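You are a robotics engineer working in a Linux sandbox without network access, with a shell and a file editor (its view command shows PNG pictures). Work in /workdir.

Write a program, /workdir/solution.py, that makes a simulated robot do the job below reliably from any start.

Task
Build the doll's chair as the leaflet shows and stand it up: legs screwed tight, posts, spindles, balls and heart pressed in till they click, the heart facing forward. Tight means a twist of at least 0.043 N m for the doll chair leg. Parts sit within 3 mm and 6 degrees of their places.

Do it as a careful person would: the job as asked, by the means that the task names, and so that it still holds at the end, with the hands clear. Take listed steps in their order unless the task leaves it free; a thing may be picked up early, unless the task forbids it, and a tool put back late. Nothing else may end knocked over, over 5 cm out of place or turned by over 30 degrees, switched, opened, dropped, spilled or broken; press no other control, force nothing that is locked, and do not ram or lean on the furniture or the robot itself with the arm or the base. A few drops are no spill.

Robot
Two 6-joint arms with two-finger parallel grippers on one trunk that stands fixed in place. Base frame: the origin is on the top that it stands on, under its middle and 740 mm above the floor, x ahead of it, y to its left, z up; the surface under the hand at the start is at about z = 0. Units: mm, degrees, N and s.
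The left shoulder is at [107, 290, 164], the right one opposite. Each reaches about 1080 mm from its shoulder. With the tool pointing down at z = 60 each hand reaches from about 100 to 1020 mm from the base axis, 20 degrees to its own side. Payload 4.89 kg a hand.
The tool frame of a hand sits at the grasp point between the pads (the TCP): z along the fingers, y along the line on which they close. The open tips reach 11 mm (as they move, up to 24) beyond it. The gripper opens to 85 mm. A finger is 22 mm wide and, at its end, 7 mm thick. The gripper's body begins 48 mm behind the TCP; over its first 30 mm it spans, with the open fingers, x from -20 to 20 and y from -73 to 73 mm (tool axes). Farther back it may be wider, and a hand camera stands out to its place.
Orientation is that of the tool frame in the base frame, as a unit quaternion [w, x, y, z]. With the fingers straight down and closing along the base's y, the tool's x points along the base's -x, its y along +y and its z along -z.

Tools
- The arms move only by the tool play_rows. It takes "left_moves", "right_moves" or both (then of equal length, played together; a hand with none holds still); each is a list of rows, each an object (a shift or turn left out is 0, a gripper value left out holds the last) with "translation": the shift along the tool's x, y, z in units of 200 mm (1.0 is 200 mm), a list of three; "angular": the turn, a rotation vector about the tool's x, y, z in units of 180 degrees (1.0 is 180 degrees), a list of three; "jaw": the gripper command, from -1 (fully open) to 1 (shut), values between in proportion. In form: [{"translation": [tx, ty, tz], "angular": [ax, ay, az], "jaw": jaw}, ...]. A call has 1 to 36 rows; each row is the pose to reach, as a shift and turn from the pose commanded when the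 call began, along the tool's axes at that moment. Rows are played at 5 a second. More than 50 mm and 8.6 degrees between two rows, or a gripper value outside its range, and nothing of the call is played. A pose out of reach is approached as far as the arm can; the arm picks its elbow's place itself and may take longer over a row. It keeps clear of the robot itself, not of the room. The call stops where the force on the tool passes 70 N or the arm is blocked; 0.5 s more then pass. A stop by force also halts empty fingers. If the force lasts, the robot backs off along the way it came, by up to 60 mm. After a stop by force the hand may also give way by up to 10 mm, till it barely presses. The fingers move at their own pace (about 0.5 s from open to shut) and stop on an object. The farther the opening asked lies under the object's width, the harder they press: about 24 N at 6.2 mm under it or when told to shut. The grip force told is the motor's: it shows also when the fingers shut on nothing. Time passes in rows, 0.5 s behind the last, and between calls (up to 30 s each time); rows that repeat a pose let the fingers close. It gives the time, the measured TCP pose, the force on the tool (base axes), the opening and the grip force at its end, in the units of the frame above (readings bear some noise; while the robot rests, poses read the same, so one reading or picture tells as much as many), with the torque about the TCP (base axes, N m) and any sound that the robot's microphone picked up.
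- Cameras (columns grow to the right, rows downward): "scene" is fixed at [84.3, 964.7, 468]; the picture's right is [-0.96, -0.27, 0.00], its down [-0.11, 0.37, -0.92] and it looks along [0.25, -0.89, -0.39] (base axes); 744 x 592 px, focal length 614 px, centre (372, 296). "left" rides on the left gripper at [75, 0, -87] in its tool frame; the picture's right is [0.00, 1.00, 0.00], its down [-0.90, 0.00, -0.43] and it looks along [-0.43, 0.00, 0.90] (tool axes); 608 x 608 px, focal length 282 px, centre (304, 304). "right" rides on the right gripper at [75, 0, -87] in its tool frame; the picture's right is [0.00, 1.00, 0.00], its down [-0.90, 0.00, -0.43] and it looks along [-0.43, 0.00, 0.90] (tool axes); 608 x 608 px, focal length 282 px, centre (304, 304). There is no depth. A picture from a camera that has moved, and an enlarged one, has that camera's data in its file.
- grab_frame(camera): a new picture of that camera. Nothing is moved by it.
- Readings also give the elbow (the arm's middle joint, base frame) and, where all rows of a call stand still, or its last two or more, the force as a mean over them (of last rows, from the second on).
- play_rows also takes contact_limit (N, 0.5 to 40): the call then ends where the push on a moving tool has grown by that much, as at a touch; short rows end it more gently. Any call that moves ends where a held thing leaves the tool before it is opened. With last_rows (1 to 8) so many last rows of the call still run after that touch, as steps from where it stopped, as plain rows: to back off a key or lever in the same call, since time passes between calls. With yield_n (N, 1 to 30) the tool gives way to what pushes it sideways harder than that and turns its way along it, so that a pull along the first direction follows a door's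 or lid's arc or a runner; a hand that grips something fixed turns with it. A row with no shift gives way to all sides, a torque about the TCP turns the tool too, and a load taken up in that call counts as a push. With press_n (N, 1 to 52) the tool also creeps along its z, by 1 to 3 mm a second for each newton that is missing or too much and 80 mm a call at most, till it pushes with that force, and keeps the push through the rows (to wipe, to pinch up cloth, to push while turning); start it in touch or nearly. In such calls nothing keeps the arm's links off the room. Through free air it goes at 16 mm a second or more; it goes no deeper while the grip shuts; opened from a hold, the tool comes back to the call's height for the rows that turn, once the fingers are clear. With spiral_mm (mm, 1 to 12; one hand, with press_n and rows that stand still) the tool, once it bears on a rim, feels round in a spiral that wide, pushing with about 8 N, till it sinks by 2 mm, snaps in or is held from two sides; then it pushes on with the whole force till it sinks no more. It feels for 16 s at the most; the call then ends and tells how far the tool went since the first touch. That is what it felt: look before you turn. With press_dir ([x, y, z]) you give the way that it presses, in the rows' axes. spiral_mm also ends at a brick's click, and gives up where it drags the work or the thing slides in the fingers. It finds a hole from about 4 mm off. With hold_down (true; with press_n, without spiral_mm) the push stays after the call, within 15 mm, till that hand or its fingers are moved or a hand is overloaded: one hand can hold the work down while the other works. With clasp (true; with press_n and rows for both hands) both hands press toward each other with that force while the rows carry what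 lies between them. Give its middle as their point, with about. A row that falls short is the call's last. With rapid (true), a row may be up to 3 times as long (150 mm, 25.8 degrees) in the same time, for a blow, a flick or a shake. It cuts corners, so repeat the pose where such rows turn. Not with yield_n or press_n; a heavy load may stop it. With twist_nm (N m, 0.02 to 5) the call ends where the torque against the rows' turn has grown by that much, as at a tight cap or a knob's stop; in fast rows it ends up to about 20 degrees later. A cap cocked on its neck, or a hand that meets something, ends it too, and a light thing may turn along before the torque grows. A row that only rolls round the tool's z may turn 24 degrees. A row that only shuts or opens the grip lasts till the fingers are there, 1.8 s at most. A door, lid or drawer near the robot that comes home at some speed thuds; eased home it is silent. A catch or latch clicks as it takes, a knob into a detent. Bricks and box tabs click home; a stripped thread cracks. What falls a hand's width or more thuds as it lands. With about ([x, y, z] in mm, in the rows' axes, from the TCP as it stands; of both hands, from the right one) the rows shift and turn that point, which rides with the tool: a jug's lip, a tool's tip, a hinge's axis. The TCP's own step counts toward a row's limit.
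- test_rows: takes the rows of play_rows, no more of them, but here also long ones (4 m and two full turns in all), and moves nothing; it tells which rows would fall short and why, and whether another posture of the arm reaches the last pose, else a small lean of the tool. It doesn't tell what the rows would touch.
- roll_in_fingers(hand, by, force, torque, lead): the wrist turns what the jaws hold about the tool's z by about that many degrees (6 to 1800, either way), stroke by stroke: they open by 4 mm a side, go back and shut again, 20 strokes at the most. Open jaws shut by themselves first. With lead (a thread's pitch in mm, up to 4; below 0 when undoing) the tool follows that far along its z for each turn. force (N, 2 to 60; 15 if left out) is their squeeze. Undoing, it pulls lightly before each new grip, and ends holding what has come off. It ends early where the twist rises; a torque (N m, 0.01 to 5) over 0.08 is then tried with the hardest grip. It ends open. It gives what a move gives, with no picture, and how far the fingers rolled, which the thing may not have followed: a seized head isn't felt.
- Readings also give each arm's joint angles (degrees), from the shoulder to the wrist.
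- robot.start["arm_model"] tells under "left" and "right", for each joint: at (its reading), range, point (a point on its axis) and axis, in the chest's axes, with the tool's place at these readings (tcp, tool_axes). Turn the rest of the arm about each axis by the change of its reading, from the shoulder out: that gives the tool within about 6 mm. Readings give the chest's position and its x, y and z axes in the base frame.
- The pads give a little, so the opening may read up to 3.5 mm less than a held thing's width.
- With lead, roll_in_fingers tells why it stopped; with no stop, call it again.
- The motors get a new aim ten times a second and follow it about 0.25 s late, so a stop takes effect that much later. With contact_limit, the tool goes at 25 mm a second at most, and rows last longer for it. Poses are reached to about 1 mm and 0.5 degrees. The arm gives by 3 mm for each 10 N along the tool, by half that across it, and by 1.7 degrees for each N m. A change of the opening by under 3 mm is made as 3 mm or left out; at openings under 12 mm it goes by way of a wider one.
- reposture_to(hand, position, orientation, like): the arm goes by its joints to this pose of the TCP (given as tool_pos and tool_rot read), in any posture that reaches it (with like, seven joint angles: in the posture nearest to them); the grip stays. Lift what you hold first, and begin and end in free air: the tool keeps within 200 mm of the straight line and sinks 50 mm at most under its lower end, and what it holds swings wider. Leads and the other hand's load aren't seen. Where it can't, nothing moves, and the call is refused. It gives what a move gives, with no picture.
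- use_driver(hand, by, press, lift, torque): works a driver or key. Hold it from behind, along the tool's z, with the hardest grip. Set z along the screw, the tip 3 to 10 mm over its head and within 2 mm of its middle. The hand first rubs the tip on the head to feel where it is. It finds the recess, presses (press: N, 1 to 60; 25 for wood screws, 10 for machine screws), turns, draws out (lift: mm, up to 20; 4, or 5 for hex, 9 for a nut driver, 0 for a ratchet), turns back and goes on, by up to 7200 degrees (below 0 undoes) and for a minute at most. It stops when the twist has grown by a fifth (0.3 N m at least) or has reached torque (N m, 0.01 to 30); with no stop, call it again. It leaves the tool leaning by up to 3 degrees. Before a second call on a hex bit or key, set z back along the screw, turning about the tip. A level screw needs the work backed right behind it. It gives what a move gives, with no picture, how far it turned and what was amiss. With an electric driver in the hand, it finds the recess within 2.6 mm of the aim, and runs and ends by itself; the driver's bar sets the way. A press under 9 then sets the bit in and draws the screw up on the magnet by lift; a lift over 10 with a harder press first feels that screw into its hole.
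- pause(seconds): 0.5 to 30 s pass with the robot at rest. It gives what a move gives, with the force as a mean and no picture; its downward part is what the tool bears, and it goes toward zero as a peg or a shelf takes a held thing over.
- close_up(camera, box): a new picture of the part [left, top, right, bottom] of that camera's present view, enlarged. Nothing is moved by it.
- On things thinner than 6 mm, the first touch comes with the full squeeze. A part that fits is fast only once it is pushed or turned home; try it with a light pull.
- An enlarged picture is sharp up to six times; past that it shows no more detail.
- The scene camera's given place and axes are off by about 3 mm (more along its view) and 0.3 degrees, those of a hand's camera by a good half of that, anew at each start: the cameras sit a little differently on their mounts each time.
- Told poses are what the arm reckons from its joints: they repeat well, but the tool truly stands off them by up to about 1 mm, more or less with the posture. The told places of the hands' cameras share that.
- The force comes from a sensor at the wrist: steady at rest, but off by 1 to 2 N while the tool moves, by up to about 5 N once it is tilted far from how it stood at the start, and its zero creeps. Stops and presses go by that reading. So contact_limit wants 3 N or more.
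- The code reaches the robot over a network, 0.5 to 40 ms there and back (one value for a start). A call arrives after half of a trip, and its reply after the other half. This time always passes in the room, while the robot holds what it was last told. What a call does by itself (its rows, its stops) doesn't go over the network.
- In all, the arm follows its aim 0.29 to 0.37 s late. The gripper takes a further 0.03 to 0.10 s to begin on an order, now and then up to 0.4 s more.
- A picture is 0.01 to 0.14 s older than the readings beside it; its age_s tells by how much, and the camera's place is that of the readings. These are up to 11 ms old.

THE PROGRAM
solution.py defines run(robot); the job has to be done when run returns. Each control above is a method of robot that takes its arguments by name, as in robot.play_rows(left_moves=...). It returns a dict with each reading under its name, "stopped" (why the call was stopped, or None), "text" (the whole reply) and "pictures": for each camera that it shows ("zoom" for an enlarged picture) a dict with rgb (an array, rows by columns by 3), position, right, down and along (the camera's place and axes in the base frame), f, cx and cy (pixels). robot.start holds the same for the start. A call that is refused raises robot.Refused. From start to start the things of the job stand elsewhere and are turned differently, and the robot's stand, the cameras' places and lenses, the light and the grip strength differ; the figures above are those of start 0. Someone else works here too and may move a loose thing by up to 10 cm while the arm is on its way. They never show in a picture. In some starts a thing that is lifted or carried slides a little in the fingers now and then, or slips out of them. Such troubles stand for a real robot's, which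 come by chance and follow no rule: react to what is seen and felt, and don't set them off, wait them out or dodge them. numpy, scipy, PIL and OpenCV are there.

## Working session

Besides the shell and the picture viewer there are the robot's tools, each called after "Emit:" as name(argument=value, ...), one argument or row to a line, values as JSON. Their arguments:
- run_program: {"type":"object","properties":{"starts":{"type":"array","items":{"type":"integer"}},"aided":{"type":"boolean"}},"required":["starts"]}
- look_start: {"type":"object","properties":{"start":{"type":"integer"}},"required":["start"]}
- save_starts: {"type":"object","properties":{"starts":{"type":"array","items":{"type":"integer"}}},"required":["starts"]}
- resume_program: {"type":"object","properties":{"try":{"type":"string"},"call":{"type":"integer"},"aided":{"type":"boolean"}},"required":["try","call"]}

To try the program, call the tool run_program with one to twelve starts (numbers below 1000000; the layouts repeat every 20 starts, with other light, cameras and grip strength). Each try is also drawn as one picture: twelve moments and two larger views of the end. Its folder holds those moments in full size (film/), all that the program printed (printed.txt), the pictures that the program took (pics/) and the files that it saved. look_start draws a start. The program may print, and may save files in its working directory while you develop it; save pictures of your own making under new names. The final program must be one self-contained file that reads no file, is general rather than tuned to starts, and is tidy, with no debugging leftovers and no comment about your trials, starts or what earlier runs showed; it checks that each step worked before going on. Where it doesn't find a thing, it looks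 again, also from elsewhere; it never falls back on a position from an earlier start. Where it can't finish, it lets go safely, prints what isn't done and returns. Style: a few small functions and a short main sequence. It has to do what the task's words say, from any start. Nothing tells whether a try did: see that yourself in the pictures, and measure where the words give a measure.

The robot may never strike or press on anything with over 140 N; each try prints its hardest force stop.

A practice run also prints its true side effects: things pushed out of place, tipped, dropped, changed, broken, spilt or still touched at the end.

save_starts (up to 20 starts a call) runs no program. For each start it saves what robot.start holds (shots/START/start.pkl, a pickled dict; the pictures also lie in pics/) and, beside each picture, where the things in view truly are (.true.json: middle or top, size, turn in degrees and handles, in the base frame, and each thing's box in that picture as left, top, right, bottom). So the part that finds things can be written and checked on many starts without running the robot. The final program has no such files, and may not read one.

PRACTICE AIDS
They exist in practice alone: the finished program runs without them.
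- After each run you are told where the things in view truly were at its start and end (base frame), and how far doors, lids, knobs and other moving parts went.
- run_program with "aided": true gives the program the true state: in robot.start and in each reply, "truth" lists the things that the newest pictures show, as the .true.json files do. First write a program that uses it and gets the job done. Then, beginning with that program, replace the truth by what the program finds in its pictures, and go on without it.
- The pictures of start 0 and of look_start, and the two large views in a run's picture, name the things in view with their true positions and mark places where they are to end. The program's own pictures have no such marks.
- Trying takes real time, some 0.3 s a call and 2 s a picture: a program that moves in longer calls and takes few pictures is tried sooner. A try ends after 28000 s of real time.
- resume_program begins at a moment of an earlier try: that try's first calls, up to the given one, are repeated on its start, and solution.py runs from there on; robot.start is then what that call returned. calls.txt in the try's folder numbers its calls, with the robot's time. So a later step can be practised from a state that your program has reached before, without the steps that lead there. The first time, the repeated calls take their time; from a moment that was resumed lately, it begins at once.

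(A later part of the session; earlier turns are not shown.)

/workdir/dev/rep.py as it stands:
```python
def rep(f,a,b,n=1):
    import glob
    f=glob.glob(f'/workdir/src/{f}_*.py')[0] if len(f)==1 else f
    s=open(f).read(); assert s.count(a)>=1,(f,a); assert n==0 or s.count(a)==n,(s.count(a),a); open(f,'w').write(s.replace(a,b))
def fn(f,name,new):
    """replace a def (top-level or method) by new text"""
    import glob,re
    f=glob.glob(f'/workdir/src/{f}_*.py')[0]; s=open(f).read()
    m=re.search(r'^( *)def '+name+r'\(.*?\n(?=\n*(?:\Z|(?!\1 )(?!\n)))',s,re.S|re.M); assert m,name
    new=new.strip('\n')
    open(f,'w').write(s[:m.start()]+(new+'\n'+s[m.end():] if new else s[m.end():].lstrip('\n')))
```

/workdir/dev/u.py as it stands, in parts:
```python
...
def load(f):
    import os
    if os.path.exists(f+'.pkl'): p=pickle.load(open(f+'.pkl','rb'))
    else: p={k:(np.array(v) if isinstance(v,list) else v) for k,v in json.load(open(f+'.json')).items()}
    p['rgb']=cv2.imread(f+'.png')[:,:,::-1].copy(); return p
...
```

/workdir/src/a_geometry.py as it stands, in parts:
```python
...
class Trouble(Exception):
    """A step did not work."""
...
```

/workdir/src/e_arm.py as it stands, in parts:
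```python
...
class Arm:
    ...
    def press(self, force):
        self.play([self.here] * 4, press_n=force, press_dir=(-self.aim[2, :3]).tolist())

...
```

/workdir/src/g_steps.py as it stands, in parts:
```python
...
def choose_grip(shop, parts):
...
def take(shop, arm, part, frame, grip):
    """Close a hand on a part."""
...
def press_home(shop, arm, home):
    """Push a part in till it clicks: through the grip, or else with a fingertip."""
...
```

```bash
cd /workdir && cat src/g_*.py src/h_*.py
```

```text
# ---------------------------------------------------------------- choosing a grip

LEANS = ((0,), (12, -12), (24, -24), (40, -40))  # of a hand that has no room to be upright
ASLANT = -48  # the hand's lean against a part that it picks up from lying, so that it can then hold it upright
LIFTED = pose(25 * Z)
ROLLS = lattice((-15, 15), (-15, 15))  # how a part may roll once it is laid down


def grip_of(kind, lean=0):
    """The tool's pose in the frame of a part that it takes as it stands."""
    return pose(kind.grip * Z) @ DOWN @ turn(Y, lean) @ pose(-kind.depth * Z)


def fallen_grip(part, lean):
    """A lying part is taken with the corners of the fingertips."""
    kind, slant = part.kind, np.arccos(part.frame[2, 2]) + np.radians(lean)
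    depth = FINGERTIP - (min(kind.girth) / 2 - 1 - 11 * abs(np.sin(slant))) / np.cos(slant)
    return turn(Z, heading(-part.frame[2])) @ grip_of(kind, lean) @ pose((kind.depth - depth) * Z)


def girth(kind, grip):
    return np.abs(grip[:2, 1]) @ kind.girth


def beside(socket, offset, height):
    """A frame above a socket, shifted along its x and toward the chair's front."""
    return pose(-offset[1] * Y) @ socket @ pose((offset[0], 0, height))


def headroom(kind):
    """How far above its place a part clears its neighbours."""
    return kind.outline[:, 2].max() + kind.peg + 25


def ways_home(shop, arm, grip):
    """The turns of the next socket that suit its part and that the arm can give it; best first."""
    kind, socket = shop.to_do[0]
    obstacles, ways = shop.obstacles(arm, shop.begun, planned=True), []
    aslant = kind.long and grip[2, 2] > -0.95
    for spin in range(0, 360, 30) if kind is LEG else range(150, 400, 30) if aslant else (0, 180):
        way = socket @ turn(Z, spin)
        stations = [way @ pose(kind.peg * Z)] + [beside(way, kind.aside, h) for h in (kind.peg + 14, headroom(kind))]
        postures = [arm.chain.solve(shop.seat.frame @ station @ grip) for station in stations]
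        if all(arm.room(angles, obstacles, girth(kind, grip) + play) > (2 if aslant else -3) and abs(angles[5]) < 165
               for angles, play in product(postures, (0, 8))):
            ways.append((np.abs(postures[0] - arm.angles).sum(), way))
    return [way for _, way in sorted(ways, key=lambda item: item[0])]


def ways_to_take(arm, part, grip, obstacles):
    """A part's frames, turned to suit the hand, in which it can be taken; each with a merit."""
    opening = girth(part.kind, grip) + 14
    for spin in range(0, 360, 15 if part.kind.round else 180) if part.upright else [0]:
        frame = part.frame @ turn(Z, spin)
        tool = frame @ grip
        low, high = arm.chain.solve(tool), arm.chain.solve(tool @ pose(-60 * Z))
        room = arm.room(low, obstacles, opening)
        if room > part.upright and arm.room(high, obstacles, opening) > 1:
            failures = sum(np.allclose(tool, earlier, atol=(0.7, 0.7, 0.7, 20)) for earlier in arm.tried)
            effort = norm(origin(tool - arm.chain.base)) / 150 + abs(low[5] - arm.angles[5]) / 60 + arm.parked
            yield min(room, 15) - effort - 20 * failures, frame


def grips(shop, parts, leans):
    """The ways to take one of some parts so that it can be fitted next: merit, arm, part, its frame, grip."""
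    for arm, lean, part in product(shop.arms, leans, [part for part in parts if part.kind is shop.next]):
        grip = grip_of(part.kind, lean) if part.upright else fallen_grip(part, lean + ASLANT)
        if ways_home(shop, arm, grip):
            for merit, frame in ways_to_take(arm, part, grip, shop.obstacles(arm, part, planned=True)):
                yield merit, arm, part, frame, grip


def choose_grip(shop, parts):
    options = []
    for leans in LEANS:
        options += grips(shop, parts, leans)
        if any(option[0] > -10 for option in options):
            break
    if not options:
        raise Trouble(f"no hand can take a {shop.next.name}")
    return max(options, key=lambda option: option[0])[1:]


def makeshift_grips(shop, part):
    """The ways to get hold of a part at all, wherever it offers itself."""
    kind, tilt = part.kind, np.degrees(np.arccos(part.frame[2, 2]))
    heights = np.linspace(18, kind.length - 15, 6) if kind.long else np.array([kind.grip])
    heights = heights[heights * part.frame[2, 2] > np.max(heights * part.frame[2, 2]) - 25]
    for arm, height, slant, side in product(shop.arms, heights, span(60, 20), (0, 180)):
        grip = pose((height - kind.grip) * Z) @ fallen_grip(part, slant - tilt) @ turn(Z, side)
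        for merit, frame in ways_to_take(arm, part, grip, shop.obstacles(arm, part, planned=True)):
            yield merit - abs(slant) / 10 - abs(height - kind.middle[2]) / 30, arm, part, frame, grip


def way_out(shop, arm, part, frame, grip):
    """The hand's shortest level way with a part, to where it can be lifted; or None."""
    obstacles, load = shop.obstacles(arm, part, planned=True), carried(inv(grip), part.bulk)
    start = LIFTED @ frame @ grip
    for shift in sorted(lattice(span(180, 20), span(180, 20)), key=norm):
        way = glide(start, pose(shift) @ start, 15)
        if (all(arm.room(arm.chain.solve(tool), obstacles, 20, load - [0, 0, 0, 6]) > 0 for tool in way)
                and all(arm.room(arm.chain.solve(pose(rise * Z) @ way[-1]), obstacles, 20, load, rise / 12) > 0
                        for rise in range(0, 280, 40))):
            return way
    return None


def open_place(shop, arm, part, frame, grip):
    """The nearest frame in which a hand can lay a part down so that it can be taken properly; or None."""
    kind, things, trial = part.kind, shop.things(part), copy(shop)
    trial.parts = [other for other in shop.parts if other is not part]
    middle, obstacles = apply(frame, kind.middle), trial.obstacles(arm, planned=True)
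    grounded = pose(-at(middle, lowest(carried(frame, part.bulk)))) @ frame
    places = sorted(lattice(range(180, 500, 40), range(-200, 440, 40)), key=lambda place: norm(place - middle))
    for place, yaw in product(places, sorted(span(180, 30), key=abs)):
        goal = flat(place, yaw) @ grounded
        lying = flat(at(origin(goal), 0), heading(goal[:, 2]) - heading(kind.fallen[:, 2])) @ kind.fallen
        if (gap(carried(lying, part.bulk), things) > 35
                and arm.room(arm.chain.solve(LIFTED @ goal @ grip), obstacles, 30) > 20
                and all(any(grips(trial, [Part(kind, pose(roll) @ lying)], LEANS[0])) for roll in ROLLS)):
            return goal
    return None


def choose_drag(shop):
    """A makeshift grip on a part that lies awkwardly, its way out, and a better place for it."""
    options = [option for part in shop.parts if part.kind is shop.next for option in makeshift_grips(shop, part)]
    for _, *choice in sorted(options, key=lambda option: -option[0])[:12]:
        if (way := way_out(shop, *choice)) and (place := open_place(shop, *choice)) is not None:
            return choice, way, place
    raise Trouble(f"no hand can get at a {shop.next.name}")


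# ---------------------------------------------------------------- fitting a part


def take(shop, arm, part, frame, grip):
    """Close a hand on a part."""
    part.frame = frame
    arm.tried.append(frame @ grip)
    shop.use(arm).travel(frame @ grip @ pose(-60 * Z), opening=girth(part.kind, grip) + 14)
    sight_waiting(arm, part)
    if part.upright:
        arm.move(part.frame @ grip @ pose(-55 * Z), rest=0)
        if arm.move(part.frame @ grip, step=5, rest=2, contact_limit=6):
            raise Trouble(f"the hand did not get to the {part.kind.name}")
    else:
        arm.move(pose(14 * Z) @ part.frame @ grip, step=10, rest=2, contact_limit=6)
        if arm.touch(22):
            arm.shift(1.5 * Z, rest=2)
            part.frame = arm.tool @ inv(grip)
    arm.grasp(part, girth(part.kind, grip))
    return arm


def draw_out(shop):
    """Bring a part that lies awkwardly into the open."""
    choice, way, place = choose_drag(shop)
    arm = take(shop, *choice)
    part, arm.source = arm.load, place
    arm.move(LIFTED @ arm.here, step=7, rest=0)
    arm.move(way[-1], step=15)
    put_back(shop, arm)
    confirm(shop, part)


def pick(shop):
    if not any(grips(shop, shop.parts, sum(LEANS, ()))):
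        draw_out(shop)
    arm = take(shop, *choose_grip(shop, shop.parts))
    arm.move(LIFTED @ arm.here, step=7, rest=0)
    return arm


def put_back(shop, arm):
    """Set what a hand holds down where it was taken."""
    shop.use(arm).travel(LIFTED @ arm.source @ inv(arm.hold))
    arm.touch(45)
    arm.let_go(16)


def sight_load(arm):
    """See how a part lies in the hand; a long one that is off has swung about the pads."""
    part, kind = arm.load, arm.load.kind
    reach, before = 22 if kind.long and arm.hold[2, 2] > -0.95 else 8, part.frame
    with suppress(Trouble):
        sight(arm, part, kind.foot, (*(reach - (reach - 2) * np.abs(arm.hold[1, :2])), 0), 0.15)
        if kind.long:
            offset = origin(inv(part.frame) @ before)[0]
            part.frame = part.frame @ turn(Y, np.degrees(offset / kind.grip) * (abs(offset) > 2.5))
        arm.hold = inv(arm.tool) @ part.frame


def line_up(shop, arm):
    """Carry a part next to its hole and see exactly how both lie. Gives its frame once it is home."""
    kind, seat = arm.load.kind, shop.seat
    ways = ways_home(shop, arm, inv(arm.hold))
    if not ways:
        raise Trouble(f"the {arm.name} hand cannot bring the {kind.name} to its place")
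    socket = ways[0]
    shop.use(arm).travel(seat.frame @ beside(socket, kind.aside, headroom(kind)) @ inv(arm.hold))
    if arm.lens.shows(apply(inv(arm.tool) @ seat.frame, SEAT.probes)).all():
        sight_chair(shop, arm)
    arm.move(seat.frame @ beside(socket, kind.aside, kind.peg + 14) @ inv(arm.hold), step=30, rest=4)
    if kind.bore:
        sight(arm, seat, [hole(kind, socket)], (4, 4, 0), 0.4)
    else:
        sight_chair(shop, arm)
    sight_load(arm)
    feel_length(arm, seat.frame @ beside(socket, kind.spot, kind.peg))
    sight_load(arm)
    return seat.frame @ socket


def feel_length(arm, spot):
    """Set a part on a known spot, to tell how far it sticks out of the hand."""
    arm.move(pose(14 * Z) @ spot @ inv(arm.hold))
    if not arm.touch(30):
        raise Trouble(f"the {arm.load.kind.name} did not meet the chair")
    arm.hold = inv(arm.tool) @ pose(origin(spot - arm.load.frame) * Z) @ arm.load.frame
    arm.shift(3 * Z, rest=2)


def feel_in(arm, home):
    """Try the hole and the spots round it till the part sinks in."""
    part, kind = arm.load, arm.load.kind
    mouth = origin(home) + kind.peg * Z
    arm.settle(pose((kind.peg + 2.5) * Z) @ home @ inv(arm.hold))
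    start, miss = arm.here, at(mouth - origin(part.frame), 0)
    spots = sorted(lattice(span(4, 1), span(4, 1)), key=lambda spot: norm((spot - miss) @ home[:3, :2] * [0.7, 1]))
    for spot in spots[:30]:
        arm.settle(pose(spot) @ start)
        arm.touch(kind.entry + 4.5)
        if origin(part.frame)[2] < mouth[2] - kind.entry:
            return
        arm.move(pose(spot) @ start, rest=0)
    raise Trouble(f"the {kind.name} did not find its hole")


def screw(shop, arm, home):
    """Turn a leg in, stroke by stroke, till it resists."""
    leg, side = arm.load, arm.chain.mirror[1, 1]
    arm.press(6)
    axis = at(origin(home), origin(leg.frame)[2])
    for stroke in range(9):
        arm.press(1)
        arm.release(12)
        upright = flat(axis + 100 * Z, heading(-arm.aim[:3, 0])) @ DOWN
        arm.move(upright, rest=0)
        arm.roll(-168 - side * arm.angles[5])
        arm.settle(pose(origin(upright), arm.aim[:3, :3]))
        arm.grasp(leg, 16)
        if arm.roll(168 - side * arm.angles[5], step=22 if stroke < 4 else 8, press_n=8, twist_nm=0.06):
            for _ in range(int(min(170 - side * arm.angles[5], 40) / 8)):
                arm.roll(8, step=4, press_n=12)
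                if arm.read("torque")[2] > 0.08:
                    return
    raise Trouble("the leg did not get tight")


def press_home(shop, arm, home):
    """Push a part in till it clicks: through the grip, or else with a fingertip."""
    kind, clicks = arm.load.kind, shop.clicks
    for force in (12, 17, 21):
        arm.press(force)
        if shop.clicks > clicks:
            return
    arm.press(1)
    arm.release()
    top = origin(home) + (kind.length + FINGERTIP + 12) * Z
    arm.shift((top - origin(arm.tool)) * Z, step=15)
    arm.move(flat(top, heading(-arm.aim[:3, 0])) @ DOWN @ pose(3 * Y), opening=0, rest=4)
    arm.touch(16)
    for force in (20, 28, 36):
        arm.press(force)
        if shop.clicks > clicks:
            return
    raise Trouble(f"the {kind.name} did not click")


def seat_rail(shop, arm, home):
    arm.touch(8)
    arm.press(12)
    if origin(arm.load.frame - home)[2] > 2:
        raise Trouble("the top rail did not go down")


def fit(shop):
    """Fit the next part of the plan, or go on with one that is begun."""
    kind, socket = shop.to_do[0]
    part, shop.begun = shop.begun, None
    if part:
        home = part.frame = shop.seat.frame @ socket
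        arm = take(shop, *choose_grip(shop, [part]))
        arm.shift(at(origin(home - part.frame), 0), step=3)
    else:
        arm = next((arm for arm in shop.arms if arm.load), None) or pick(shop)
        part, home = arm.load, line_up(shop, arm)
        feel_in(arm, home)
    shop.begun = part
    try:
        {LEG: screw, RAIL: seat_rail}.get(kind, press_home)(shop, arm, home)
        shop.parts.remove(part)
        shop.seat.fitted.append((kind, socket))
        shop.begun = None
    finally:
        arm.press(1)
        arm.let_go()


# ---------------------------------------------------------------- standing the chair up

EDGE_GRIPS = [pose(62 * X, np.c_[side * Y, -side * Z, -X]) for side in (1, -1)]  # in the seat's frame
LEG_GRIPS = [socket @ turn(Z, heading(origin(inv(socket))) + spin) @ grip_of(LEG)
             for (_, socket), spin in product(PLAN[:2], (90, 270))]
IN_THE_AIR = pose(100 * Z)


def roll_way(arm, stand, grip):
    """The poses, last first, through which the hand turns the chair over; and that roll."""
    last = IN_THE_AIR @ stand @ grip
    angles = arm.chain.solve(last)
    roll = 180 * (1 if angles is None else np.sign(angles[5]) * arm.chain.mirror[1, 1])
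    return [last @ turn(Z, -share * roll) for share in np.linspace(0, 1, 7)], roll


def stand_room(shop, stand, grip, things):
    """The least clearance while the left hand takes the chair over, turns it and sets it down at a place."""
    arm = shop.left
    room = gap(carried(stand, shop.seat.bulk), things)
    if room > 8:
        room = min(room, arm.room(arm.chain.solve(stand @ grip), things, 30))
    if room > 8:
        way, _ = roll_way(arm, stand, grip)
        chair = carried(inv(grip), shop.seat.bulk)
        rooms = [arm.room(arm.chain.solve(tool), things, 20, chair) for tool in way]
        rooms += [arm.room(arm.chain.solve(tool @ pose(-55 * Z)), things, 50) for tool in (way[-1], stand @ grip)]
        room = min(room, *rooms)
    return room


def giver_room(shop, leg_grip, stand, grip):
    """The least clearance while the right hand lifts the chair by a leg and hands it over."""
    arm, seat, taking = shop.right, shop.seat, roll_way(shop.left, stand, grip)[0][-1]
    stations = ((seat.frame, shop.things(seat)), (taking @ inv(grip), shop.left.bulk(shop.left.chain.solve(taking))))
    return min(arm.room(arm.chain.solve(pose(rise * Z) @ frame @ leg_grip), obstacles, 32)
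               for (frame, obstacles), rise in product(stations, (0, 80)))


def can_finish(shop, stand, leans):
    """Whether the remaining parts can be taken and fitted with the chair at a place."""
    trial = copy(shop)
    trial.seat = Part(SEAT, stand, list(shop.seat.fitted))
    trial.parts = [trial.seat] + [part for part in shop.parts if part is not shop.seat]
    for item in shop.to_do:
        option = next(grips(trial, trial.parts, leans), None)
        if option:
            trial.parts.remove(option[2])
        elif not trial.lacks(trial.next):
            return False
        trial.seat.fitted.append(item)
    return True


def choose_stand(shop):
    """Where the chair is to stand, its back toward the robot, and how the left and the right hand hold it."""
    things, options = shop.things(shop.seat), []
    for place, yaw, grip in product(lattice(range(170, 480, 25), range(-60, 380, 25)), range(50, 130, 10), EDGE_GRIPS):
        stand = flat(place, yaw) @ STANDING
        room = stand_room(shop, stand, grip, things)
        if room > 8 and not any(np.allclose(stand @ grip, old, atol=(0.3, 0.3, 0.3, 40)) for old in shop.left.tried):
            effort = norm(origin(stand - shop.seat.frame)[:2]) + abs(yaw - 90)
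            options.append((min(room, 25) - effort / 25, stand, grip))
    options = sorted(options, key=lambda option: -option[0])[:60]
    for leans, (_, stand, grip) in product([*accumulate(LEANS), None], options):
        rooms = [giver_room(shop, leg_grip, stand, grip) for leg_grip in LEG_GRIPS]
        if max(rooms) > 0 and (leans is None or can_finish(shop, stand, leans)):
            return stand, grip, LEG_GRIPS[np.argmax(np.minimum(rooms, 20))]
    raise Trouble("there is no room to stand the chair")


def lift_by_leg(shop, arm, grip):
    seat = shop.seat
    arm.travel(pose(80 * Z) @ seat.frame @ grip, opening=32)
    sight_chair(shop, arm)
    arm.move(pose(50 * Z) @ seat.frame @ grip, rest=0)
    if arm.move(seat.frame @ grip, step=5, rest=2, contact_limit=6):
        raise Trouble("the hand did not get to the chair's leg")
    arm.grasp(seat, LEG.girth[0])
    arm.shift(30 * Z, step=5, rest=0)


def hand_over(giver, taker, taking):
    taker.travel(taking @ pose(-55 * Z), opening=60)
    try:
        if taker.move(taking, step=5, contact_limit=5):
            raise Trouble(f"the {taker.name} hand did not get to the seat's edge")
        taker.grasp(giver.load, SEAT.girth[0])
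    except Trouble:
        taker.let_go()
        raise
    giver.let_go(16)
    giver.park()


def stand_up(shop):
    """The right hand lifts the chair by a leg; the left one takes it by the edge, turns it over and sets it down."""
    giver, taker = shop.right, shop.left
    if shop.seat.upright:
        return
    stand, grip, leg_grip = choose_stand(shop)
    taker.tried.append(stand @ grip)
    way, roll = roll_way(taker, stand, grip)
    shop.use(taker).fold(taker.chain.solve(way[-1])[0])
    lift_by_leg(shop, giver, leg_grip)
    giver.travel(way[-1] @ inv(grip) @ leg_grip)
    hand_over(giver, taker, way[-1])
    taker.hold, taker.source = inv(grip), stand
    taker.roll(roll, step=8)
    taker.move(pose(16 * Z) @ stand @ grip, step=20)
    if not taker.shift(-28 * Z, step=2, rest=0, contact_limit=4):
        raise Trouble("the chair did not meet the table")
    taker.let_go(25)
    shop.seat.frame = stand


# ---------------------------------------------------------------- the job

TRIES = 5


def persist(shop, step, *arguments):
    """Do a step. After trouble, look at the table afresh and try again, every other time with a new grip."""
    for attempt in range(TRIES):
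        try:
            if attempt:
                for arm in shop.arms:
                    if arm.load is shop.seat or (arm.load and attempt % 2 == 0):
                        put_back(shop, arm)
                survey(shop, anywhere=True)
            return step(shop, *arguments)
        except (Trouble, shop.robot.Refused) as trouble:
            print(f"Trouble: {trouble}.")
    raise Trouble(f"{TRIES} tries in a row failed")


def prepare(shop):
    for arm in shop.arms:
        arm.unfold()
    persist(shop, survey)
    for arm in (shop.right, shop.left):
        persist(shop, calibrate, arm)


def check_chair(shop):
    """See that the chair stands, with its rail, balls and heart on."""
    arm = view_from_above(shop, apply(shop.seat.frame, RAIL_PLACE), 150)
    sight_chair(shop, arm)
    for kind, socket in PLAN[-4:]:
        sight(arm, Part(kind, shop.seat.frame @ socket), kind.head[:1], (3, 3, 0))


def clear_hands(shop):
    for arm in sorted(shop.arms, key=lambda arm: not arm.load):
        with suppress(Trouble, shop.robot.Refused):
            if arm.load:
                put_back(shop, arm)
            arm.park()


def run(robot):
    shop = Shop(robot)
    try:
        prepare(shop)
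        while shop.next is LEG:
            persist(shop, fit)
        persist(shop, survey)
        persist(shop, stand_up)
        while shop.to_do:
            persist(shop, fit)
        check_chair(shop)
        print("The chair is built.")
    except (Trouble, robot.Refused) as trouble:
        left = [kind.name for kind, _ in shop.to_do] + ["standing the chair up"] * (not shop.seat.upright)
        print(f"Stopped: {trouble}. Not done: {', '.join(left) or 'the last check'}.")
    clear_hands(shop)
```

Emit:
resume_program(
  try="028_start77",
  call=338,
  aided=true,
)

```text
start 77: the program ran to its end; ended at 1267 s after 243 calls; force stops 0; side effects: none; picture: runs/034_start77/film.png
truly, at the start (base frame, mm): doll chair seat middle [359.0, 68.0, 9.0], turned 92.0 degrees; chair top rail middle [167.0, 38.0, 14.0], turned -155.0 degrees; doll chair leg middle [163.0, 279.0, 65.0], turned -77.0 degrees; doll chair leg middle [176.0, 221.0, 65.0], turned -77.0 degrees; doll chair leg middle [222.0, 293.0, 65.0], turned -77.0 degrees; doll chair leg middle [235.0, 234.0, 65.0], turned -77.0 degrees; chair back post middle [399.0, -113.0, 81.0], turned 114.0 degrees; chair back post middle [436.0, -195.0, 81.0], turned 114.0 degrees; chair spindle middle [417.0, -154.0, 79.0], turned 114.0 degrees; chair spindle middle [344.0, -113.0, 79.0], turned 114.0 degrees; chair spindle middle [363.0, -154.0, 79.0], turned 114.0 degrees; chair spindle middle [381.0, -195.0, 79.0], turned 114.0 degrees; chair spindle middle [399.0, -236.0, 79.0], turned 114.0 degrees; chair ball finial middle [202.0, 369.0, 13.0], turned -97.0 degrees; chair ball finial middle [470.0, -7.0, 13.0], turned -52.0 degrees; wooden heart middle [369.0, 176.0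, 19.0], turned -157.0 degrees
truly, at the end (base frame, mm): doll chair seat middle [320.0, 13.0, 109.0], turned 49.0 degrees; chair top rail middle [167.0, 38.0, 14.0], turned -155.0 degrees; doll chair leg middle [334.0, 75.0, 55.0], turned -130.0 degrees; doll chair leg middle [320.0, -60.0, 55.0], turned -131.0 degrees; doll chair leg middle [392.0, 23.0, 55.0], turned -136.0 degrees; doll chair leg middle [261.0, -8.0, 55.0], turned -116.0 degrees; chair back post middle [399.0, -113.0, 81.0], turned 114.0 degrees; chair back post middle [320.0, 97.0, 180.0], turned 51.0 degrees; chair spindle middle [417.0, -154.0, 79.0], turned 114.0 degrees; chair spindle middle [344.0, -113.0, 79.0], turned 114.0 degrees; chair spindle middle [363.0, -154.0, 79.0], turned 114.0 degrees; chair spindle middle [381.0, -195.0, 79.0], turned 114.0 degrees; chair spindle middle [399.0, -236.0, 79.0], turned 114.0 degrees; chair ball finial middle [202.0, 369.0, 13.0], turned -97.0 degrees; chair ball finial middle [470.0, -7.0, 13.0], turned -52.0 degrees; wooden heart middle [369.0, 176.0, 19.0], turned -157.0 degrees
Trouble: the post did not click.
Trouble: no hand can take a post.
Trouble: no hand can get at a post.
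Stopped: 3 tries in a row failed. Not done: post, post, spindle, spindle, spindle, spindle, spindle, top rail, ball, ball, heart.
```

```bash
cd /workdir && cat runs/034_start77/log.txt | cut -c1-220 | head -60; sed -n 1,45p runs/034_start77/moves.txt | cut -c1-330
```

```text
[2|659] DONE 4 real 553s
[2|659] grip 0s right post [ 433.7 -194.5   10. ] lean 0
[5|671]  sight take r post  s=0.40 d=[-2.3 -1.9  0. ] r=[ 0.  0. -0.] at [ 436.4 -195.8   10. ] err=[ 0.4 -0.8 -0. ] dyaw=0.0 tilt=0
[11|682]  sight chair r seat  s=0.70 d=[-0.3 -2.2  0. ] r=[0.  0.  0.4] at [321.5  13.3 109. ] err=[ 0.5 -0.7  0. ] dyaw=0.4 tilt=0
[13|688]  sight line_up r seat  s=0.82 d=[0.2 0.5 0. ] r=[0. 0. 0.] at [321.3  13.8 109. ] err=[ 0.3 -0.2  0. ] dyaw=0.4 tilt=0
[14|688]  sight load r post  s=0.35 d=[1.3 0.1 0. ] r=[-0. -0.  0.] at [332.8  84.8 132.2] err=[-0.   0.2  0.2] dyaw=0.0 tilt=0
[18|693]  sight load r post  s=0.32 d=[-0.5 -0.1 -0. ] r=[-0.  0. -0.] at [330.   87.5 121. ] err=[ 0.  -0.2 -0. ] dyaw=0.0 tilt=0
[24|701]  in after 6 calls, off [0.3 0.  5.4]
[37|720] !! Trouble: the post did not click.
[64|779]  sight confirm l top rail  s=0.76 d=[-0.   1.2  0. ] r=[ 0.   0.  -0.2] at [167.5  39.    0. ] err=[0.5 1.  0. ] dyaw=0.5 tilt=0
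[67|791]  sight confirm r ball  s=0.73 d=[0.8 0.2 0. ] r=[0. 0. 0.] at [202.8 368.2   0. ] err=[ 0.8 -0.8  0. ] dyaw=0.0 tilt=0
[67|791]  ends ball [0.16, 0.07, 0.03]
[68|791]  sight confirm r ball  s=0.76 d=[-0.   0.1  0. ] r=[0. 0. 0.] at [202.8 368.2   0. ] err=[ 0.8 -0.8  0. ] dyaw=0.0 tilt=0
[71|802]  sight confirm l ball  s=0.77 d=[0.  1.1 0. ] r=[0. 0. 0.] at [470.   -6.9   0. ] err=[0.  0.1 0. ] dyaw=0.0 tilt=0
[71|802]  ends ball [0.09, 0.04, 0.0]
[72|802]  sight confirm l ball  s=0.82 d=[-0.1  0.   0. ] r=[0. 0. 0.] at [469.9  -6.9   0. ] err=[-0.1  0.1  0. ] dyaw=0.0 tilt=0
[74|806]  sight confirm l heart  s=0.76 d=[-0.9  0.5  0. ] r=[0.  0.  4.4] at [369.  176.2   0. ] err=[-0.   0.2  0. ] dyaw=0.1 tilt=0
[74|806] survey 139s 217 post [320  97]; seat [320  14]; leg  [195 259]; spin [ 395 -165]; spin [ 363 -155]; spin [ 382 -196]; spin [ 417 -155]; spin [ 344 -115]; post [ 399 -114]; spin [ 401 -237]; knob [456 271]; top  
[74|806] !! Trouble: no hand can take a post.
[120|904]  sight confirm l top rail  s=0.78 d=[-0.1  0.7  0. ] r=[ 0.   0.  -0.2] at [167.6  38.6   0. ] err=[0.6 0.6 0. ] dyaw=0.4 tilt=0
[123|915]  sight confirm r ball  s=0.75 d=[0.9 0.5 0. ] r=[0. 0. 0.] at [202.9 368.5   0. ] err=[ 0.9 -0.5  0. ] dyaw=0.0 tilt=0
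[123|915]  ends ball [0.16, 0.07, 0.02]
[124|915]  sight confirm r ball  s=0.77 d=[0.1 0.  0. ] r=[0. 0. 0.] at [202.9 368.5   0. ] err=[ 0.9 -0.5  0. ] dyaw=0.0 tilt=0
[127|926]  sight confirm l ball  s=0.82 d=[0.1 1.3 0. ] r=[0. 0. 0.] at [470.1  -6.7   0. ] err=[0.1 0.3 0. ] dyaw=0.0 tilt=0
[127|926]  ends ball [0.11, 0.03, 0.0]
[128|926]  sight confirm l ball  s=0.81 d=[-0.  -0.1  0. ] r=[0. 0. 0.] at [470.   -6.8   0. ] err=[0.  0.2 0. ] dyaw=0.0 tilt=0
[130|930]  sight confirm l heart  s=0.65 d=[-0.8  0.4 -0. ] r=[0.  0.  4.6] at [369.1 176.1  -0. ] err=[ 0.1  0.1 -0. ] dyaw=0.3 tilt=0
[176|1053]  sight confirm l top rail  s=0.78 d=[0.1 0.7 0. ] r=[ 0.   0.  -0.2] at [167.7  38.7   0. ] err=[0.7 0.7 0. ] dyaw=0.4 tilt=0
[179|1068]  sight confirm r ball  s=0.68 d=[0.6 0.2 0. ] r=[0. 0. 0.] at [202.6 368.2   0. ] err=[ 0.6 -0.8  0. ] dyaw=0.0 tilt=0
[179|1068]  ends ball [0.15, 0.07, 0.02]
[180|1068]  sight confirm r ball  s=0.70 d=[0.  0.1 0. ] r=[0. 0. 0.] at [202.6 368.3   0. ] err=[ 0.6 -0.7  0. ] dyaw=0.0 tilt=0
[183|1079]  sight confirm l ball  s=0.80 d=[0.1 1.1 0. ] r=[0. 0. 0.] at [470.1  -6.9   0. ] err=[0.1 0.1 0. ] dyaw=0.0 tilt=0
[183|1079]  ends ball [0.15, 0.03, 0.01]
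[184|1079]  sight confirm l ball  s=0.75 d=[0.  0.1 0. ] r=[0. 0. 0.] at [470.1  -6.7   0. ] err=[0.1 0.3 0. ] dyaw=0.0 tilt=0
[186|1084]  sight confirm l heart  s=0.63 d=[-0.8  0.5  0. ] r=[0.  0.  5.1] at [369.  176.2   0. ] err=[0.  0.2 0. ] dyaw=0.8 tilt=0
[232|1209]  sight confirm l top rail  s=0.78 d=[-0.   0.6 -0. ] r=[ 0.   0.  -0.2] at [167.7  38.5  -0. ] err=[ 0.7  0.5 -0. ] dyaw=0.4 tilt=0
[235|1224]  sight confirm r ball  s=0.76 d=[1.  0.2 0. ] r=[0. 0. 0.] at [203.  368.2   0. ] err=[ 1.  -0.8  0. ] dyaw=0.0 tilt=0
[235|1224]  ends ball [0.16, 0.07, 0.02]
[236|1224]  sight confirm r ball  s=0.73 d=[ 0.  -0.1  0. ] r=[0. 0. 0.] at [203.  368.1   0. ] err=[ 1.  -0.9  0. ] dyaw=0.0 tilt=0
[239|1235]  sight confirm l ball  s=0.80 d=[-1.9  1.4  0. ] r=[0. 0. 0.] at [470.1  -6.6   0. ] err=[0.1 0.4 0. ] dyaw=0.0 tilt=0
[239|1235]  ends ball [0.14, 0.04, 0.0]
[240|1235]  sight confirm l ball  s=0.79 d=[-0.1 -0.   0. ] r=[0. 0. 0.] at [470.   -6.6   0. ] err=[-0.   0.4  0. ] dyaw=0.0 tilt=0
[242|1240]  sight confirm l heart  s=0.65 d=[-0.9  0.4 -0. ] r=[0.  0.  4.1] at [369.  176.1  -0. ] err=[ 0.   0.1 -0. ] dyaw=-0.2 tilt=0
[242|1240] survey 677s 834 seat [321  13]; leg  [198 261]; spin [ 394 -164]; spin [ 381 -195]; spin [ 362 -154]; spin [ 416 -153]; post [ 397 -113]; spin [ 343 -113]; spin [ 400 -236]; knob [456 273]; top  [168  39]; bal
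[242|1240] !! Trouble: no hand can get at a post.
[242|1240] !! Stopped: 3 tries in a row failed. Not done: post, post, spindle, spindle, spindle, spindle, spindle, top rail, ball, ball, heart.
[3|666.4] l travel<fold  p=[-14.9, 257.2, 487.6] q6=-48.1 F=[0.6, -2.0, -1.2] T=[0.28, 0.09, 0.0] w=43.5 g=0.0  
[4|671.2] r travel<take  p=[433.5, -193.7, 187.7] q6=-99.6 F=[-0.9, 0.1, -0.2] T=[-0.02, -0.12, 0.0] w=25.8 g=0.0  
[6|672.5] r take<pick  p=[436.4, -196.2, 182.6] q6=-100.0 F=[-1.3, -0.6, -0.7] T=[0.08, -0.19, 0.01] w=25.8 g=0.0  
[7|675.7] r take<pick {'contact_limit': 6} p=[436.5, -196.3, 128.7] q6=-100.0 F=[-0.9, 0.1, -0.2] T=[-0.01, -0.12, 0.0] w=25.8 g=0.0  
[8|676.8] r grasp<take  p=[436.5, -196.3, 128.8] q6=-100.0 F=[-0.9, -0.2, 0.2] T=[0.03, -0.12, 0.01] w=11.9 g=34.3  
[9|678.2] r pick<fit  p=[436.7, -195.6, 153.4] q6=-100.0 F=[-1.0, -0.3, -0.9] T=[0.04, -0.14, 0.0] w=11.9 g=35.4  held err=[ 0.6 -0.1 -0.4] dyaw=0.0 tilt=0
[10|682.5] r travel<line_up  p=[330.7, 86.9, 390.6] q6=-2.2 F=[-0.6, 0.1, -0.7] T=[-0.01, -0.08, 0.01] w=11.9 g=34.8  held err=[-0.  -1.  -0.2] dyaw=0.0 tilt=0
[12|687.7] r line_up<fit  p=[331.9, 84.0, 251.0] q6=-2.5 F=[-0.3, -0.4, -0.2] T=[0.06, -0.03, 0.01] w=11.9 g=35.6  held err=[-0.8 -0.9  0.2] dyaw=0.0 tilt=0
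[15|689.3] r feel_length<line_up  p=[329.5, 87.7, 251.0] q6=-2.0 F=[-0.2, -0.1, -0.3] T=[0.02, -0.03, 0.0] w=11.9 g=34.6  held err=[ 0.6 -0.1  0.2] dyaw=0.0 tilt=0
[16|691.6] r touch<feel_length {'contact_limit': 3} p=[329.7, 87.8, 236.8] q6=-2.0 F=[-0.2, -0.4, 0.3] T=[0.06, -0.04, 0.01] w=11.9 g=34.4 stopped in row 9 (right hand): the force on the tool changed by as much as was asked; the commanded pose now lies on the row's line, as far along as the tool got held err=[0.8 0.1 0. ] dyaw=0
[17|692.9] r feel_length<line_up  p=[329.1, 87.1, 239.8] q6=-2.0 F=[-0.7, -0.4, -0.8] T=[0.07, -0.08, -0.01] w=11.9 g=34.7  held err=[ 0.2  0.3 -0. ] dyaw=0.0 tilt=0
[19|694.4] r settle<feel_in  p=[317.7, 96.6, 238.3] q6=-0.5 F=[-0.5, -0.3, -0.3] T=[0.04, -0.07, 0.0] w=11.9 g=35.1  held err=[ 0.6 -0.7 -0.5] dyaw=0.0 tilt=0
[20|695.6] r settle<feel_in  p=[318.4, 97.4, 240.1] q6=-0.5 F=[-0.7, -0.3, -0.6] T=[0.04, -0.1, 0.0] w=11.9 g=34.5  held err=[ 0.3  0.1 -0.7] dyaw=0.0 tilt=0
[21|696.9] r settle<feel_in  p=[318.5, 95.8, 239.3] q6=-0.6 F=[-0.8, -0.5, -0.7] T=[0.08, -0.1, 0.0] w=11.9 g=34.2  held err=[ 0.4 -0.5  0.5] dyaw=0.0 tilt=0
[22|698.1] r settle<feel_in  p=[317.7, 96.6, 239.3] q6=-0.5 F=[-0.4, -0.4, -0.7] T=[0.07, -0.04, -0.01] w=11.9 g=35.5  held err=[0.6 0.3 0.5] dyaw=0.0 tilt=0
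[23|699.3] r settle<feel_in  p=[318.3, 97.3, 239.1] q6=-0.5 F=[-0.6, -0.3, -0.5] T=[0.05, -0.08, -0.01] w=11.9 g=35.0  held err=[0.2 0.  0.3] dyaw=0.0 tilt=0
[24|700.8] r touch<feel_in {'contact_limit': 3} p=[318.3, 97.3, 232.2] q6=-0.5 F=[-1.1, -0.3, -0.6] T=[0.04, -0.14, 0.0] w=11.9 g=34.7  held err=[0.2 0.  0.4] dyaw=0.0 tilt=0
[25|702.2] r press<_p {'press_n': 7} p=[318.8, 97.2, 227.5] q6=-0.7 F=[-2.1, 0.1, 8.8] T=[0.09, -0.05, 0.0] w=11.9 g=34.6  held err=[ 0.6  0.2 -0.3] dyaw=0.0 tilt=1
[26|703.6] r press<_p {'press_n': 7} p=[318.7, 97.5, 227.5] q6=-0.6 F=[-1.6, 0.0, 7.2] T=[0.06, -0.08, 0.01] w=11.9 g=34.9  held err=[ 0.5 -0.6 -0.3] dyaw=0.0 tilt=1
[27|705.1] r press<_p {'press_n': 7} p=[318.8, 97.5, 227.5] q6=-0.6 F=[-1.6, -0.1, 7.1] T=[0.07, -0.1, 0.0] w=11.9 g=34.4  held err=[ 0.6 -0.6 -0.3] dyaw=0.0 tilt=1
[28|706.5] r press<_p {'press_n': 1} p=[318.6, 96.8, 228.0] q6=-0.6 F=[-0.6, -0.5, 2.1] T=[0.07, -0.12, 0.0] w=11.9 g=34.4  held err=[ 0.6 -0.4  0.2] dyaw=0.0 tilt=0
[29|707.6] r release<press_home  p=[318.5, 97.0, 226.8] q6=-0.6 F=[-0.9, -0.3, -0.2] T=[0.06, -0.12, 0.0] w=21.8 g=0.1  
[30|709.2] r press_home<fit  p=[318.9, 96.8, 285.3] q6=-0.6 F=[-0.5, -0.4, -0.9] T=[0.05, -0.07, -0.01] w=21.8 g=0.1  
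[31|710.8] r press_home<fit  p=[317.0, 99.6, 285.4] q6=-0.3 F=[-0.3, -0.5, -0.3] T=[0.09, -0.03, 0.0] w=0.0 g=28.2  
[32|712.8] r touch<press_home {'contact_limit': 3} p=[316.6, 99.2, 275.1] q6=-0.3 F=[-0.5, -0.2, 0.8] T=[0.03, -0.07, 0.01] w=0.0 g=27.6 stopped in row 7 (right hand): the force on the tool changed by as much as was asked; the commanded pose now lies on the row's line, as far along as the tool got 
[33|714.3] r press<_p {'press_n': 20} p=[316.9, 100.8, 272.2] q6=-0.2 F=[-1.6, 0.4, 19.2] T=[0.05, -0.12, 0.0] w=0.0 g=27.8  
[34|715.7] r press<_p {'press_n': 28} p=[316.4, 101.4, 271.5] q6=-0.1 F=[-2.3, 0.9, 30.4] T=[0.09, -0.12, -0.01] w=0.0 g=28.1  
[35|717.1] r press<_p {'press_n': 36} p=[317.1, 101.8, 270.9] q6=-0.1 F=[-2.1, 1.7, 36.2] T=[0.1, -0.1, -0.01] w=0.0 g=28.5  
[36|718.6] r press<_p {'press_n': 1} p=[316.5, 99.6, 274.4] q6=-0.2 F=[-0.6, 0.3, 4.3] T=[-0.02, -0.09, -0.01] w=0.0 g=28.2  
[37|719.8] r let_go<fit  p=[316.2, 99.6, 326.8] q6=-0.2 F=[-0.6, 0.0, -0.8] T=[0.0, -0.08, -0.01] w=0.0 g=28.6  
[38|723.3] r travel<look_round  p=[281.5, -159.3, 431.3] q6=26.1 F=[-0.4, -0.3, -0.4] T=[0.05, -0.03, 0.0] w=0.0 g=27.7  
[41|726.5] r travel<look_round  p=[429.6, -39.7, 429.4] q6=30.7 F=[-0.7, -0.4, -0.4] T=[0.05, -0.1, -0.01] w=0.0 g=28.3  
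[44|728.0] r sound_out<look_round  p=[401.4, -5.0, 429.4] q6=35.6 F=[-0.3, -0.5, -0.5] T=[0.08, -0.05, 0.0] w=0.0 g=28.2  
[47|729.7] r sound_out<look_round  p=[457.5, -4.4, 429.0] q6=32.3 F=[-0.8, -0.1, -0.8] T=[0.01, -0.1, -0.01] w=0.0 g=28.2  
[50|734.8] r travel<fold  p=[-11.6, -259.9, 490.7] q6=71.0 F=[-0.2, -0.2, -0.4] T=[0.04, -0.02, -0.01] w=0.0 g=28.3  
[51|739.7] l travel<look_round  p=[280.5, 192.1, 430.3] q6=21.4 F=[-0.5, -1.3, 0.2] T=[0.19, -0.05, 0.01] w=43.5 g=0.0  
[54|742.6] l travel<look_round  p=[440.1, 205.4, 430.0] q6=12.0 F=[-0.7, -1.5, -0.9] T=[0.22, -0.06, 0.01] w=43.5 g=0.1  
[57|744.1] l sound_out<look_round  p=[412.4, 170.5, 429.7] q6=17.7 F=[-0.2, -1.3, -1.1] T=[0.2, -0.01, 0.01] w=43.5 g=0.2  
[60|745.8] l sound_out<look_round  p=[468.3, 171.1, 429.8] q6=15.5 F=[-0.7, -1.0, -0.6] T=[0.16, -0.06, 0.0] w=43.5 g=0.0  
[63|779.3] l travel<view_from_above  p=[212.5, 11.1, 330.2] q6=22.3 F=[0.4, -0.9, -0.5] T=[0.14, 0.07, 0.0] w=43.5 g=0.1  
[65|785.2] l travel<fold  p=[-14.3, 257.3, 489.7] q6=63.9 F=[0.8, -1.8, -0.5] T=[0.28, 0.12, 0.01] w=43.5 g=0.1  
[66|790.8] r travel<view_from_above  p=[249.3, 368.2, 328.0] q6=66.9 F=[-0.3, -0.2, -0.8] T=[0.03, -0.05, -0.01] w=0.0 g=27.8  
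[69|797.0] r travel<fold  p=[-9.7, -258.5, 492.8] q6=105.2 F=[-0.2, 0.0, -0.6] T=[0.0, -0.03, 0.0] w=0.0 g=28.3  
[70|802.3] l travel<view_from_above  p=[514.8, 19.7, 329.7] q6=58.9 F=[-0.1, -0.5, -1.3] T=[0.09, -0.01, 0.0] w=43.5 g=0.0  
[73|806.2] l travel<view_from_above  p=[412.1, 200.3, 330.7] q6=43.5 F=[0.6, -1.5, -0.3] T=[0.22, 0.09, 0.02] w=43.5 g=0.1  
```

View /workdir/runs/034_start77/film.png

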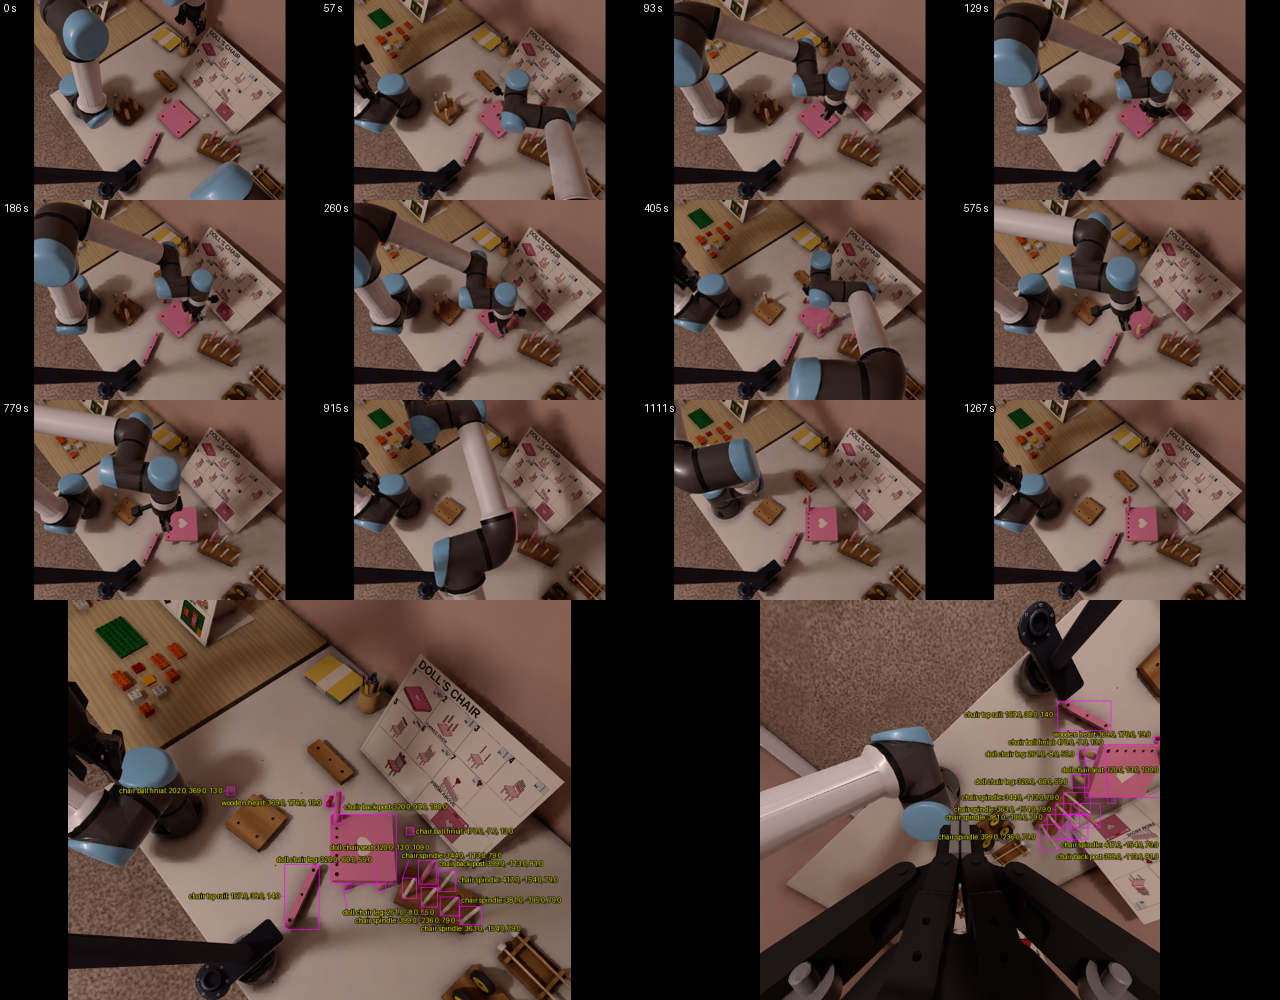

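```bash
cd /workdir; for r in runs/02[0-9]_* runs/03*; do [ -f $r/moves.txt ] && echo $r $(grep 'grasp<' $r/moves.txt | grep -o ' w=[0-9.]* g=[0-9.]*' | awk '{split($1,a,"=");split($2,b,"="); k=int(a[2]/2+.5)*2; s[k]+=b[2]; n[k]++} END{for(k in s) printf "w%d:%.0f ", k, s[k]/n[k]}'); done
```

```text
runs/020_start6 w8:23 w16:23
runs/021_start6 w16:23 w18:23
runs/022_start0 w12:24 w16:24 w18:24
runs/022_start13 w12:31 w16:31 w18:31
runs/022_start2 w16:32
runs/022_start7 w8:26 w12:26 w16:26 w18:26
runs/025_start1 w16:28
runs/025_start3 w8:42 w12:42 w16:42 w18:42
runs/025_start4
runs/025_start5 w8:34 w12:34 w16:34 w18:34
runs/026_start24 w16:23
runs/026_start30 w16:43
runs/026_start33 w8:30 w12:30 w16:30 w18:30
runs/026_start38 w8:37 w12:37 w16:37 w18:37
runs/026_start52 w8:34 w12:34 w16:34 w18:34
runs/026_start77 w16:35
runs/027_start30 w16:43 w18:43
runs/028_start24 w8:23 w12:23 w16:23 w18:23
runs/028_start30 w8:43 w12:43 w16:43 w18:43
runs/028_start52 w8:34 w12:34 w16:34 w18:34
runs/028_start77 w8:35 w12:35 w16:35 w18:35
runs/029_start52
runs/030_start52 w8:34
runs/031_start52
runs/032_start52 w8:33
runs/033_start52 w0:27 w8:34 w24:0
runs/034_start77 w12:34
```

```bash
cd /workdir && grep 'press<press_home' runs/028_start24/moves.txt | sed -E 's/q6=[^ ]* //; s/T=\[[^]]*\] //' | cut -c1-220; echo; grep -h 'heard' runs/02[5-8]*/moves.txt | grep press_home | sed -E "s/.*'press_n': ([0-9]+).* w=([0-9]+).*/\2 \1/" | sort | uniq -c
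```

```text
[361|722.5] l press<press_home {'press_n': 12} p=[262.0, 116.3, 226.3] F=[-0.4, 0.5, 11.5] w=12.2 g=22.8 heard: snap held err=[-0.5 -0.3 -0.4] dyaw=0.0 tilt=1
[384|759.8] r press<press_home {'press_n': 12} p=[219.9, -1.5, 225.4] F=[-0.1, -0.9, 10.6] w=12.2 g=22.8 heard: snap held err=[-0.9  0.8 -0.5] dyaw=0.0 tilt=1
[406|793.0] r press<press_home {'press_n': 12} p=[226.9, 18.4, 225.2] F=[0.7, -0.3, 8.4] w=8.0 g=23.0 heard: snap held err=[-1.   0.5 -0.5] dyaw=0.0 tilt=1
[428|827.0] r press<press_home {'press_n': 12} p=[234.9, 37.8, 225.7] F=[-0.5, -1.0, 12.8] w=7.6 g=23.6 heard: snap held err=[-0.5  0.4 -0.6] dyaw=0.0 tilt=1
[452|863.2] r press<press_home {'press_n': 12} p=[241.0, 57.8, 225.6] F=[0.0, -0.2, 9.0] w=8.0 g=23.0 heard: snap held err=[-1.1 -0.2 -0.5] dyaw=0.0 tilt=1
[474|898.7] r press<press_home {'press_n': 12} p=[247.8, 78.5, 225.4] F=[-0.6, -1.0, 10.1] w=7.6 g=23.1 heard: snap held err=[-0.8  0.8 -0.1] dyaw=0.0 tilt=0
[496|933.4] r press<press_home {'press_n': 12} p=[255.1, 98.1, 225.4] F=[-0.5, -0.6, 9.7] w=7.6 g=22.7 heard: snap held err=[-1.1  0.9 -0. ] dyaw=0.0 tilt=0
[541|1002.9] r press<press_home {'press_n': 12} p=[220.3, -1.1, 291.9] F=[-1.5, -1.1, 11.0] w=17.5 g=22.9 heard: snap held err=[-0.5  1.  -0.7] dyaw=0.0 tilt=1
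[564|1038.8] r press<press_home {'press_n': 12} p=[258.9, 122.0, 292.5] F=[-0.2, -0.2, 12.3] w=17.1 g=22.9  held err=[-0.4 -0.3 -0.5] dyaw=0.0 tilt=1
[565|1040.3] r press<press_home {'press_n': 17} p=[259.0, 122.3, 291.2] F=[-1.4, -0.6, 16.0] w=17.1 g=22.6 heard: snap held err=[-0.3 -0.   0.2] dyaw=0.0 tilt=1
[683|1236.9] l press<press_home {'press_n': 12} p=[235.8, 51.0, 296.4] F=[-0.4, 1.6, 10.6] w=8.0 g=22.7 heard: snap held err=[ 0.5  2.7 -0.3] dyaw=-0.6 tilt=1

      4 11 12
      7 12 12
      7 12 17
      6 17 12
      6 17 17
     13 7 12
      4 7 17
     21 8 12
      8 8 17
      1 8 21
```

```bash
cd /workdir/dev && cat rep.py && cat > e.py <<'EOF'
from rep import *
fn('g','press_home','''def press_home(shop, arm, home):
    """Push a part in, harder and harder, till it clicks."""
    clicks = shop.clicks
    for force in (12, 17, 21, 26):
        arm.press(force)
        if shop.clicks > clicks:
            return
    raise Trouble(f"the {arm.load.kind.name} did not click")
''')
rep('g','''    part, shop.begun = shop.begun, None
    if part:
        home = part.frame = shop.seat.frame @ socket
        arm = take(shop, *choose_grip(shop, [part]))
''','''    if part := shop.begun:
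        home = part.frame = shop.seat.frame @ socket
        choice, shop.begun = choose_grip(shop, [part]), None
        arm = take(shop, *choice)
''')
rep('f','''        part.frame = frame
    return fits
''','''        part.frame = frame
''')
EOF
python3 e.py; cat > inject.py <<'EOF'
# dev only
TRIES=3
_press=Arm.press
_weak={4:4,12:4,14:4}
def _p(s,force):
    n=len(s.shop.seat.fitted)
    if s.load and force>10 and _weak.get(n,0)>0: force=7; _weak[n]-=1
    _press(s,force)
Arm.press=_p
_L=LEANS
_fit0=fit
def fit(shop):
    global LEANS
    LEANS=((-40,),)+_L if len(shop.seat.fitted) in (5,7,8,10) and not shop.begun else _L
    _fit0(shop)
EOF
./mk runs/028_start77/state0338.pkl
```

```text
def rep(f,a,b,n=1):
    import glob
    f=glob.glob(f'/workdir/src/{f}_*.py')[0] if len(f)==1 else f
    s=open(f).read(); assert s.count(a)>=1,(f,a); assert n==0 or s.count(a)==n,(s.count(a),a); open(f,'w').write(s.replace(a,b))
def fn(f,name,new):
    """replace a def (top-level or method) by new text"""
    import glob,re
    f=glob.glob(f'/workdir/src/{f}_*.py')[0]; s=open(f).read()
    m=re.search(r'^( *)def '+name+r'\(.*?\n(?=\n*(?:\Z|(?!\1 )(?!\n)))',s,re.S|re.M); assert m,name
    new=new.strip('\n')
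    open(f,'w').write(s[:m.start()]+(new+'\n'+s[m.end():] if new else s[m.end():].lstrip('\n')))
1651 solution.py
```

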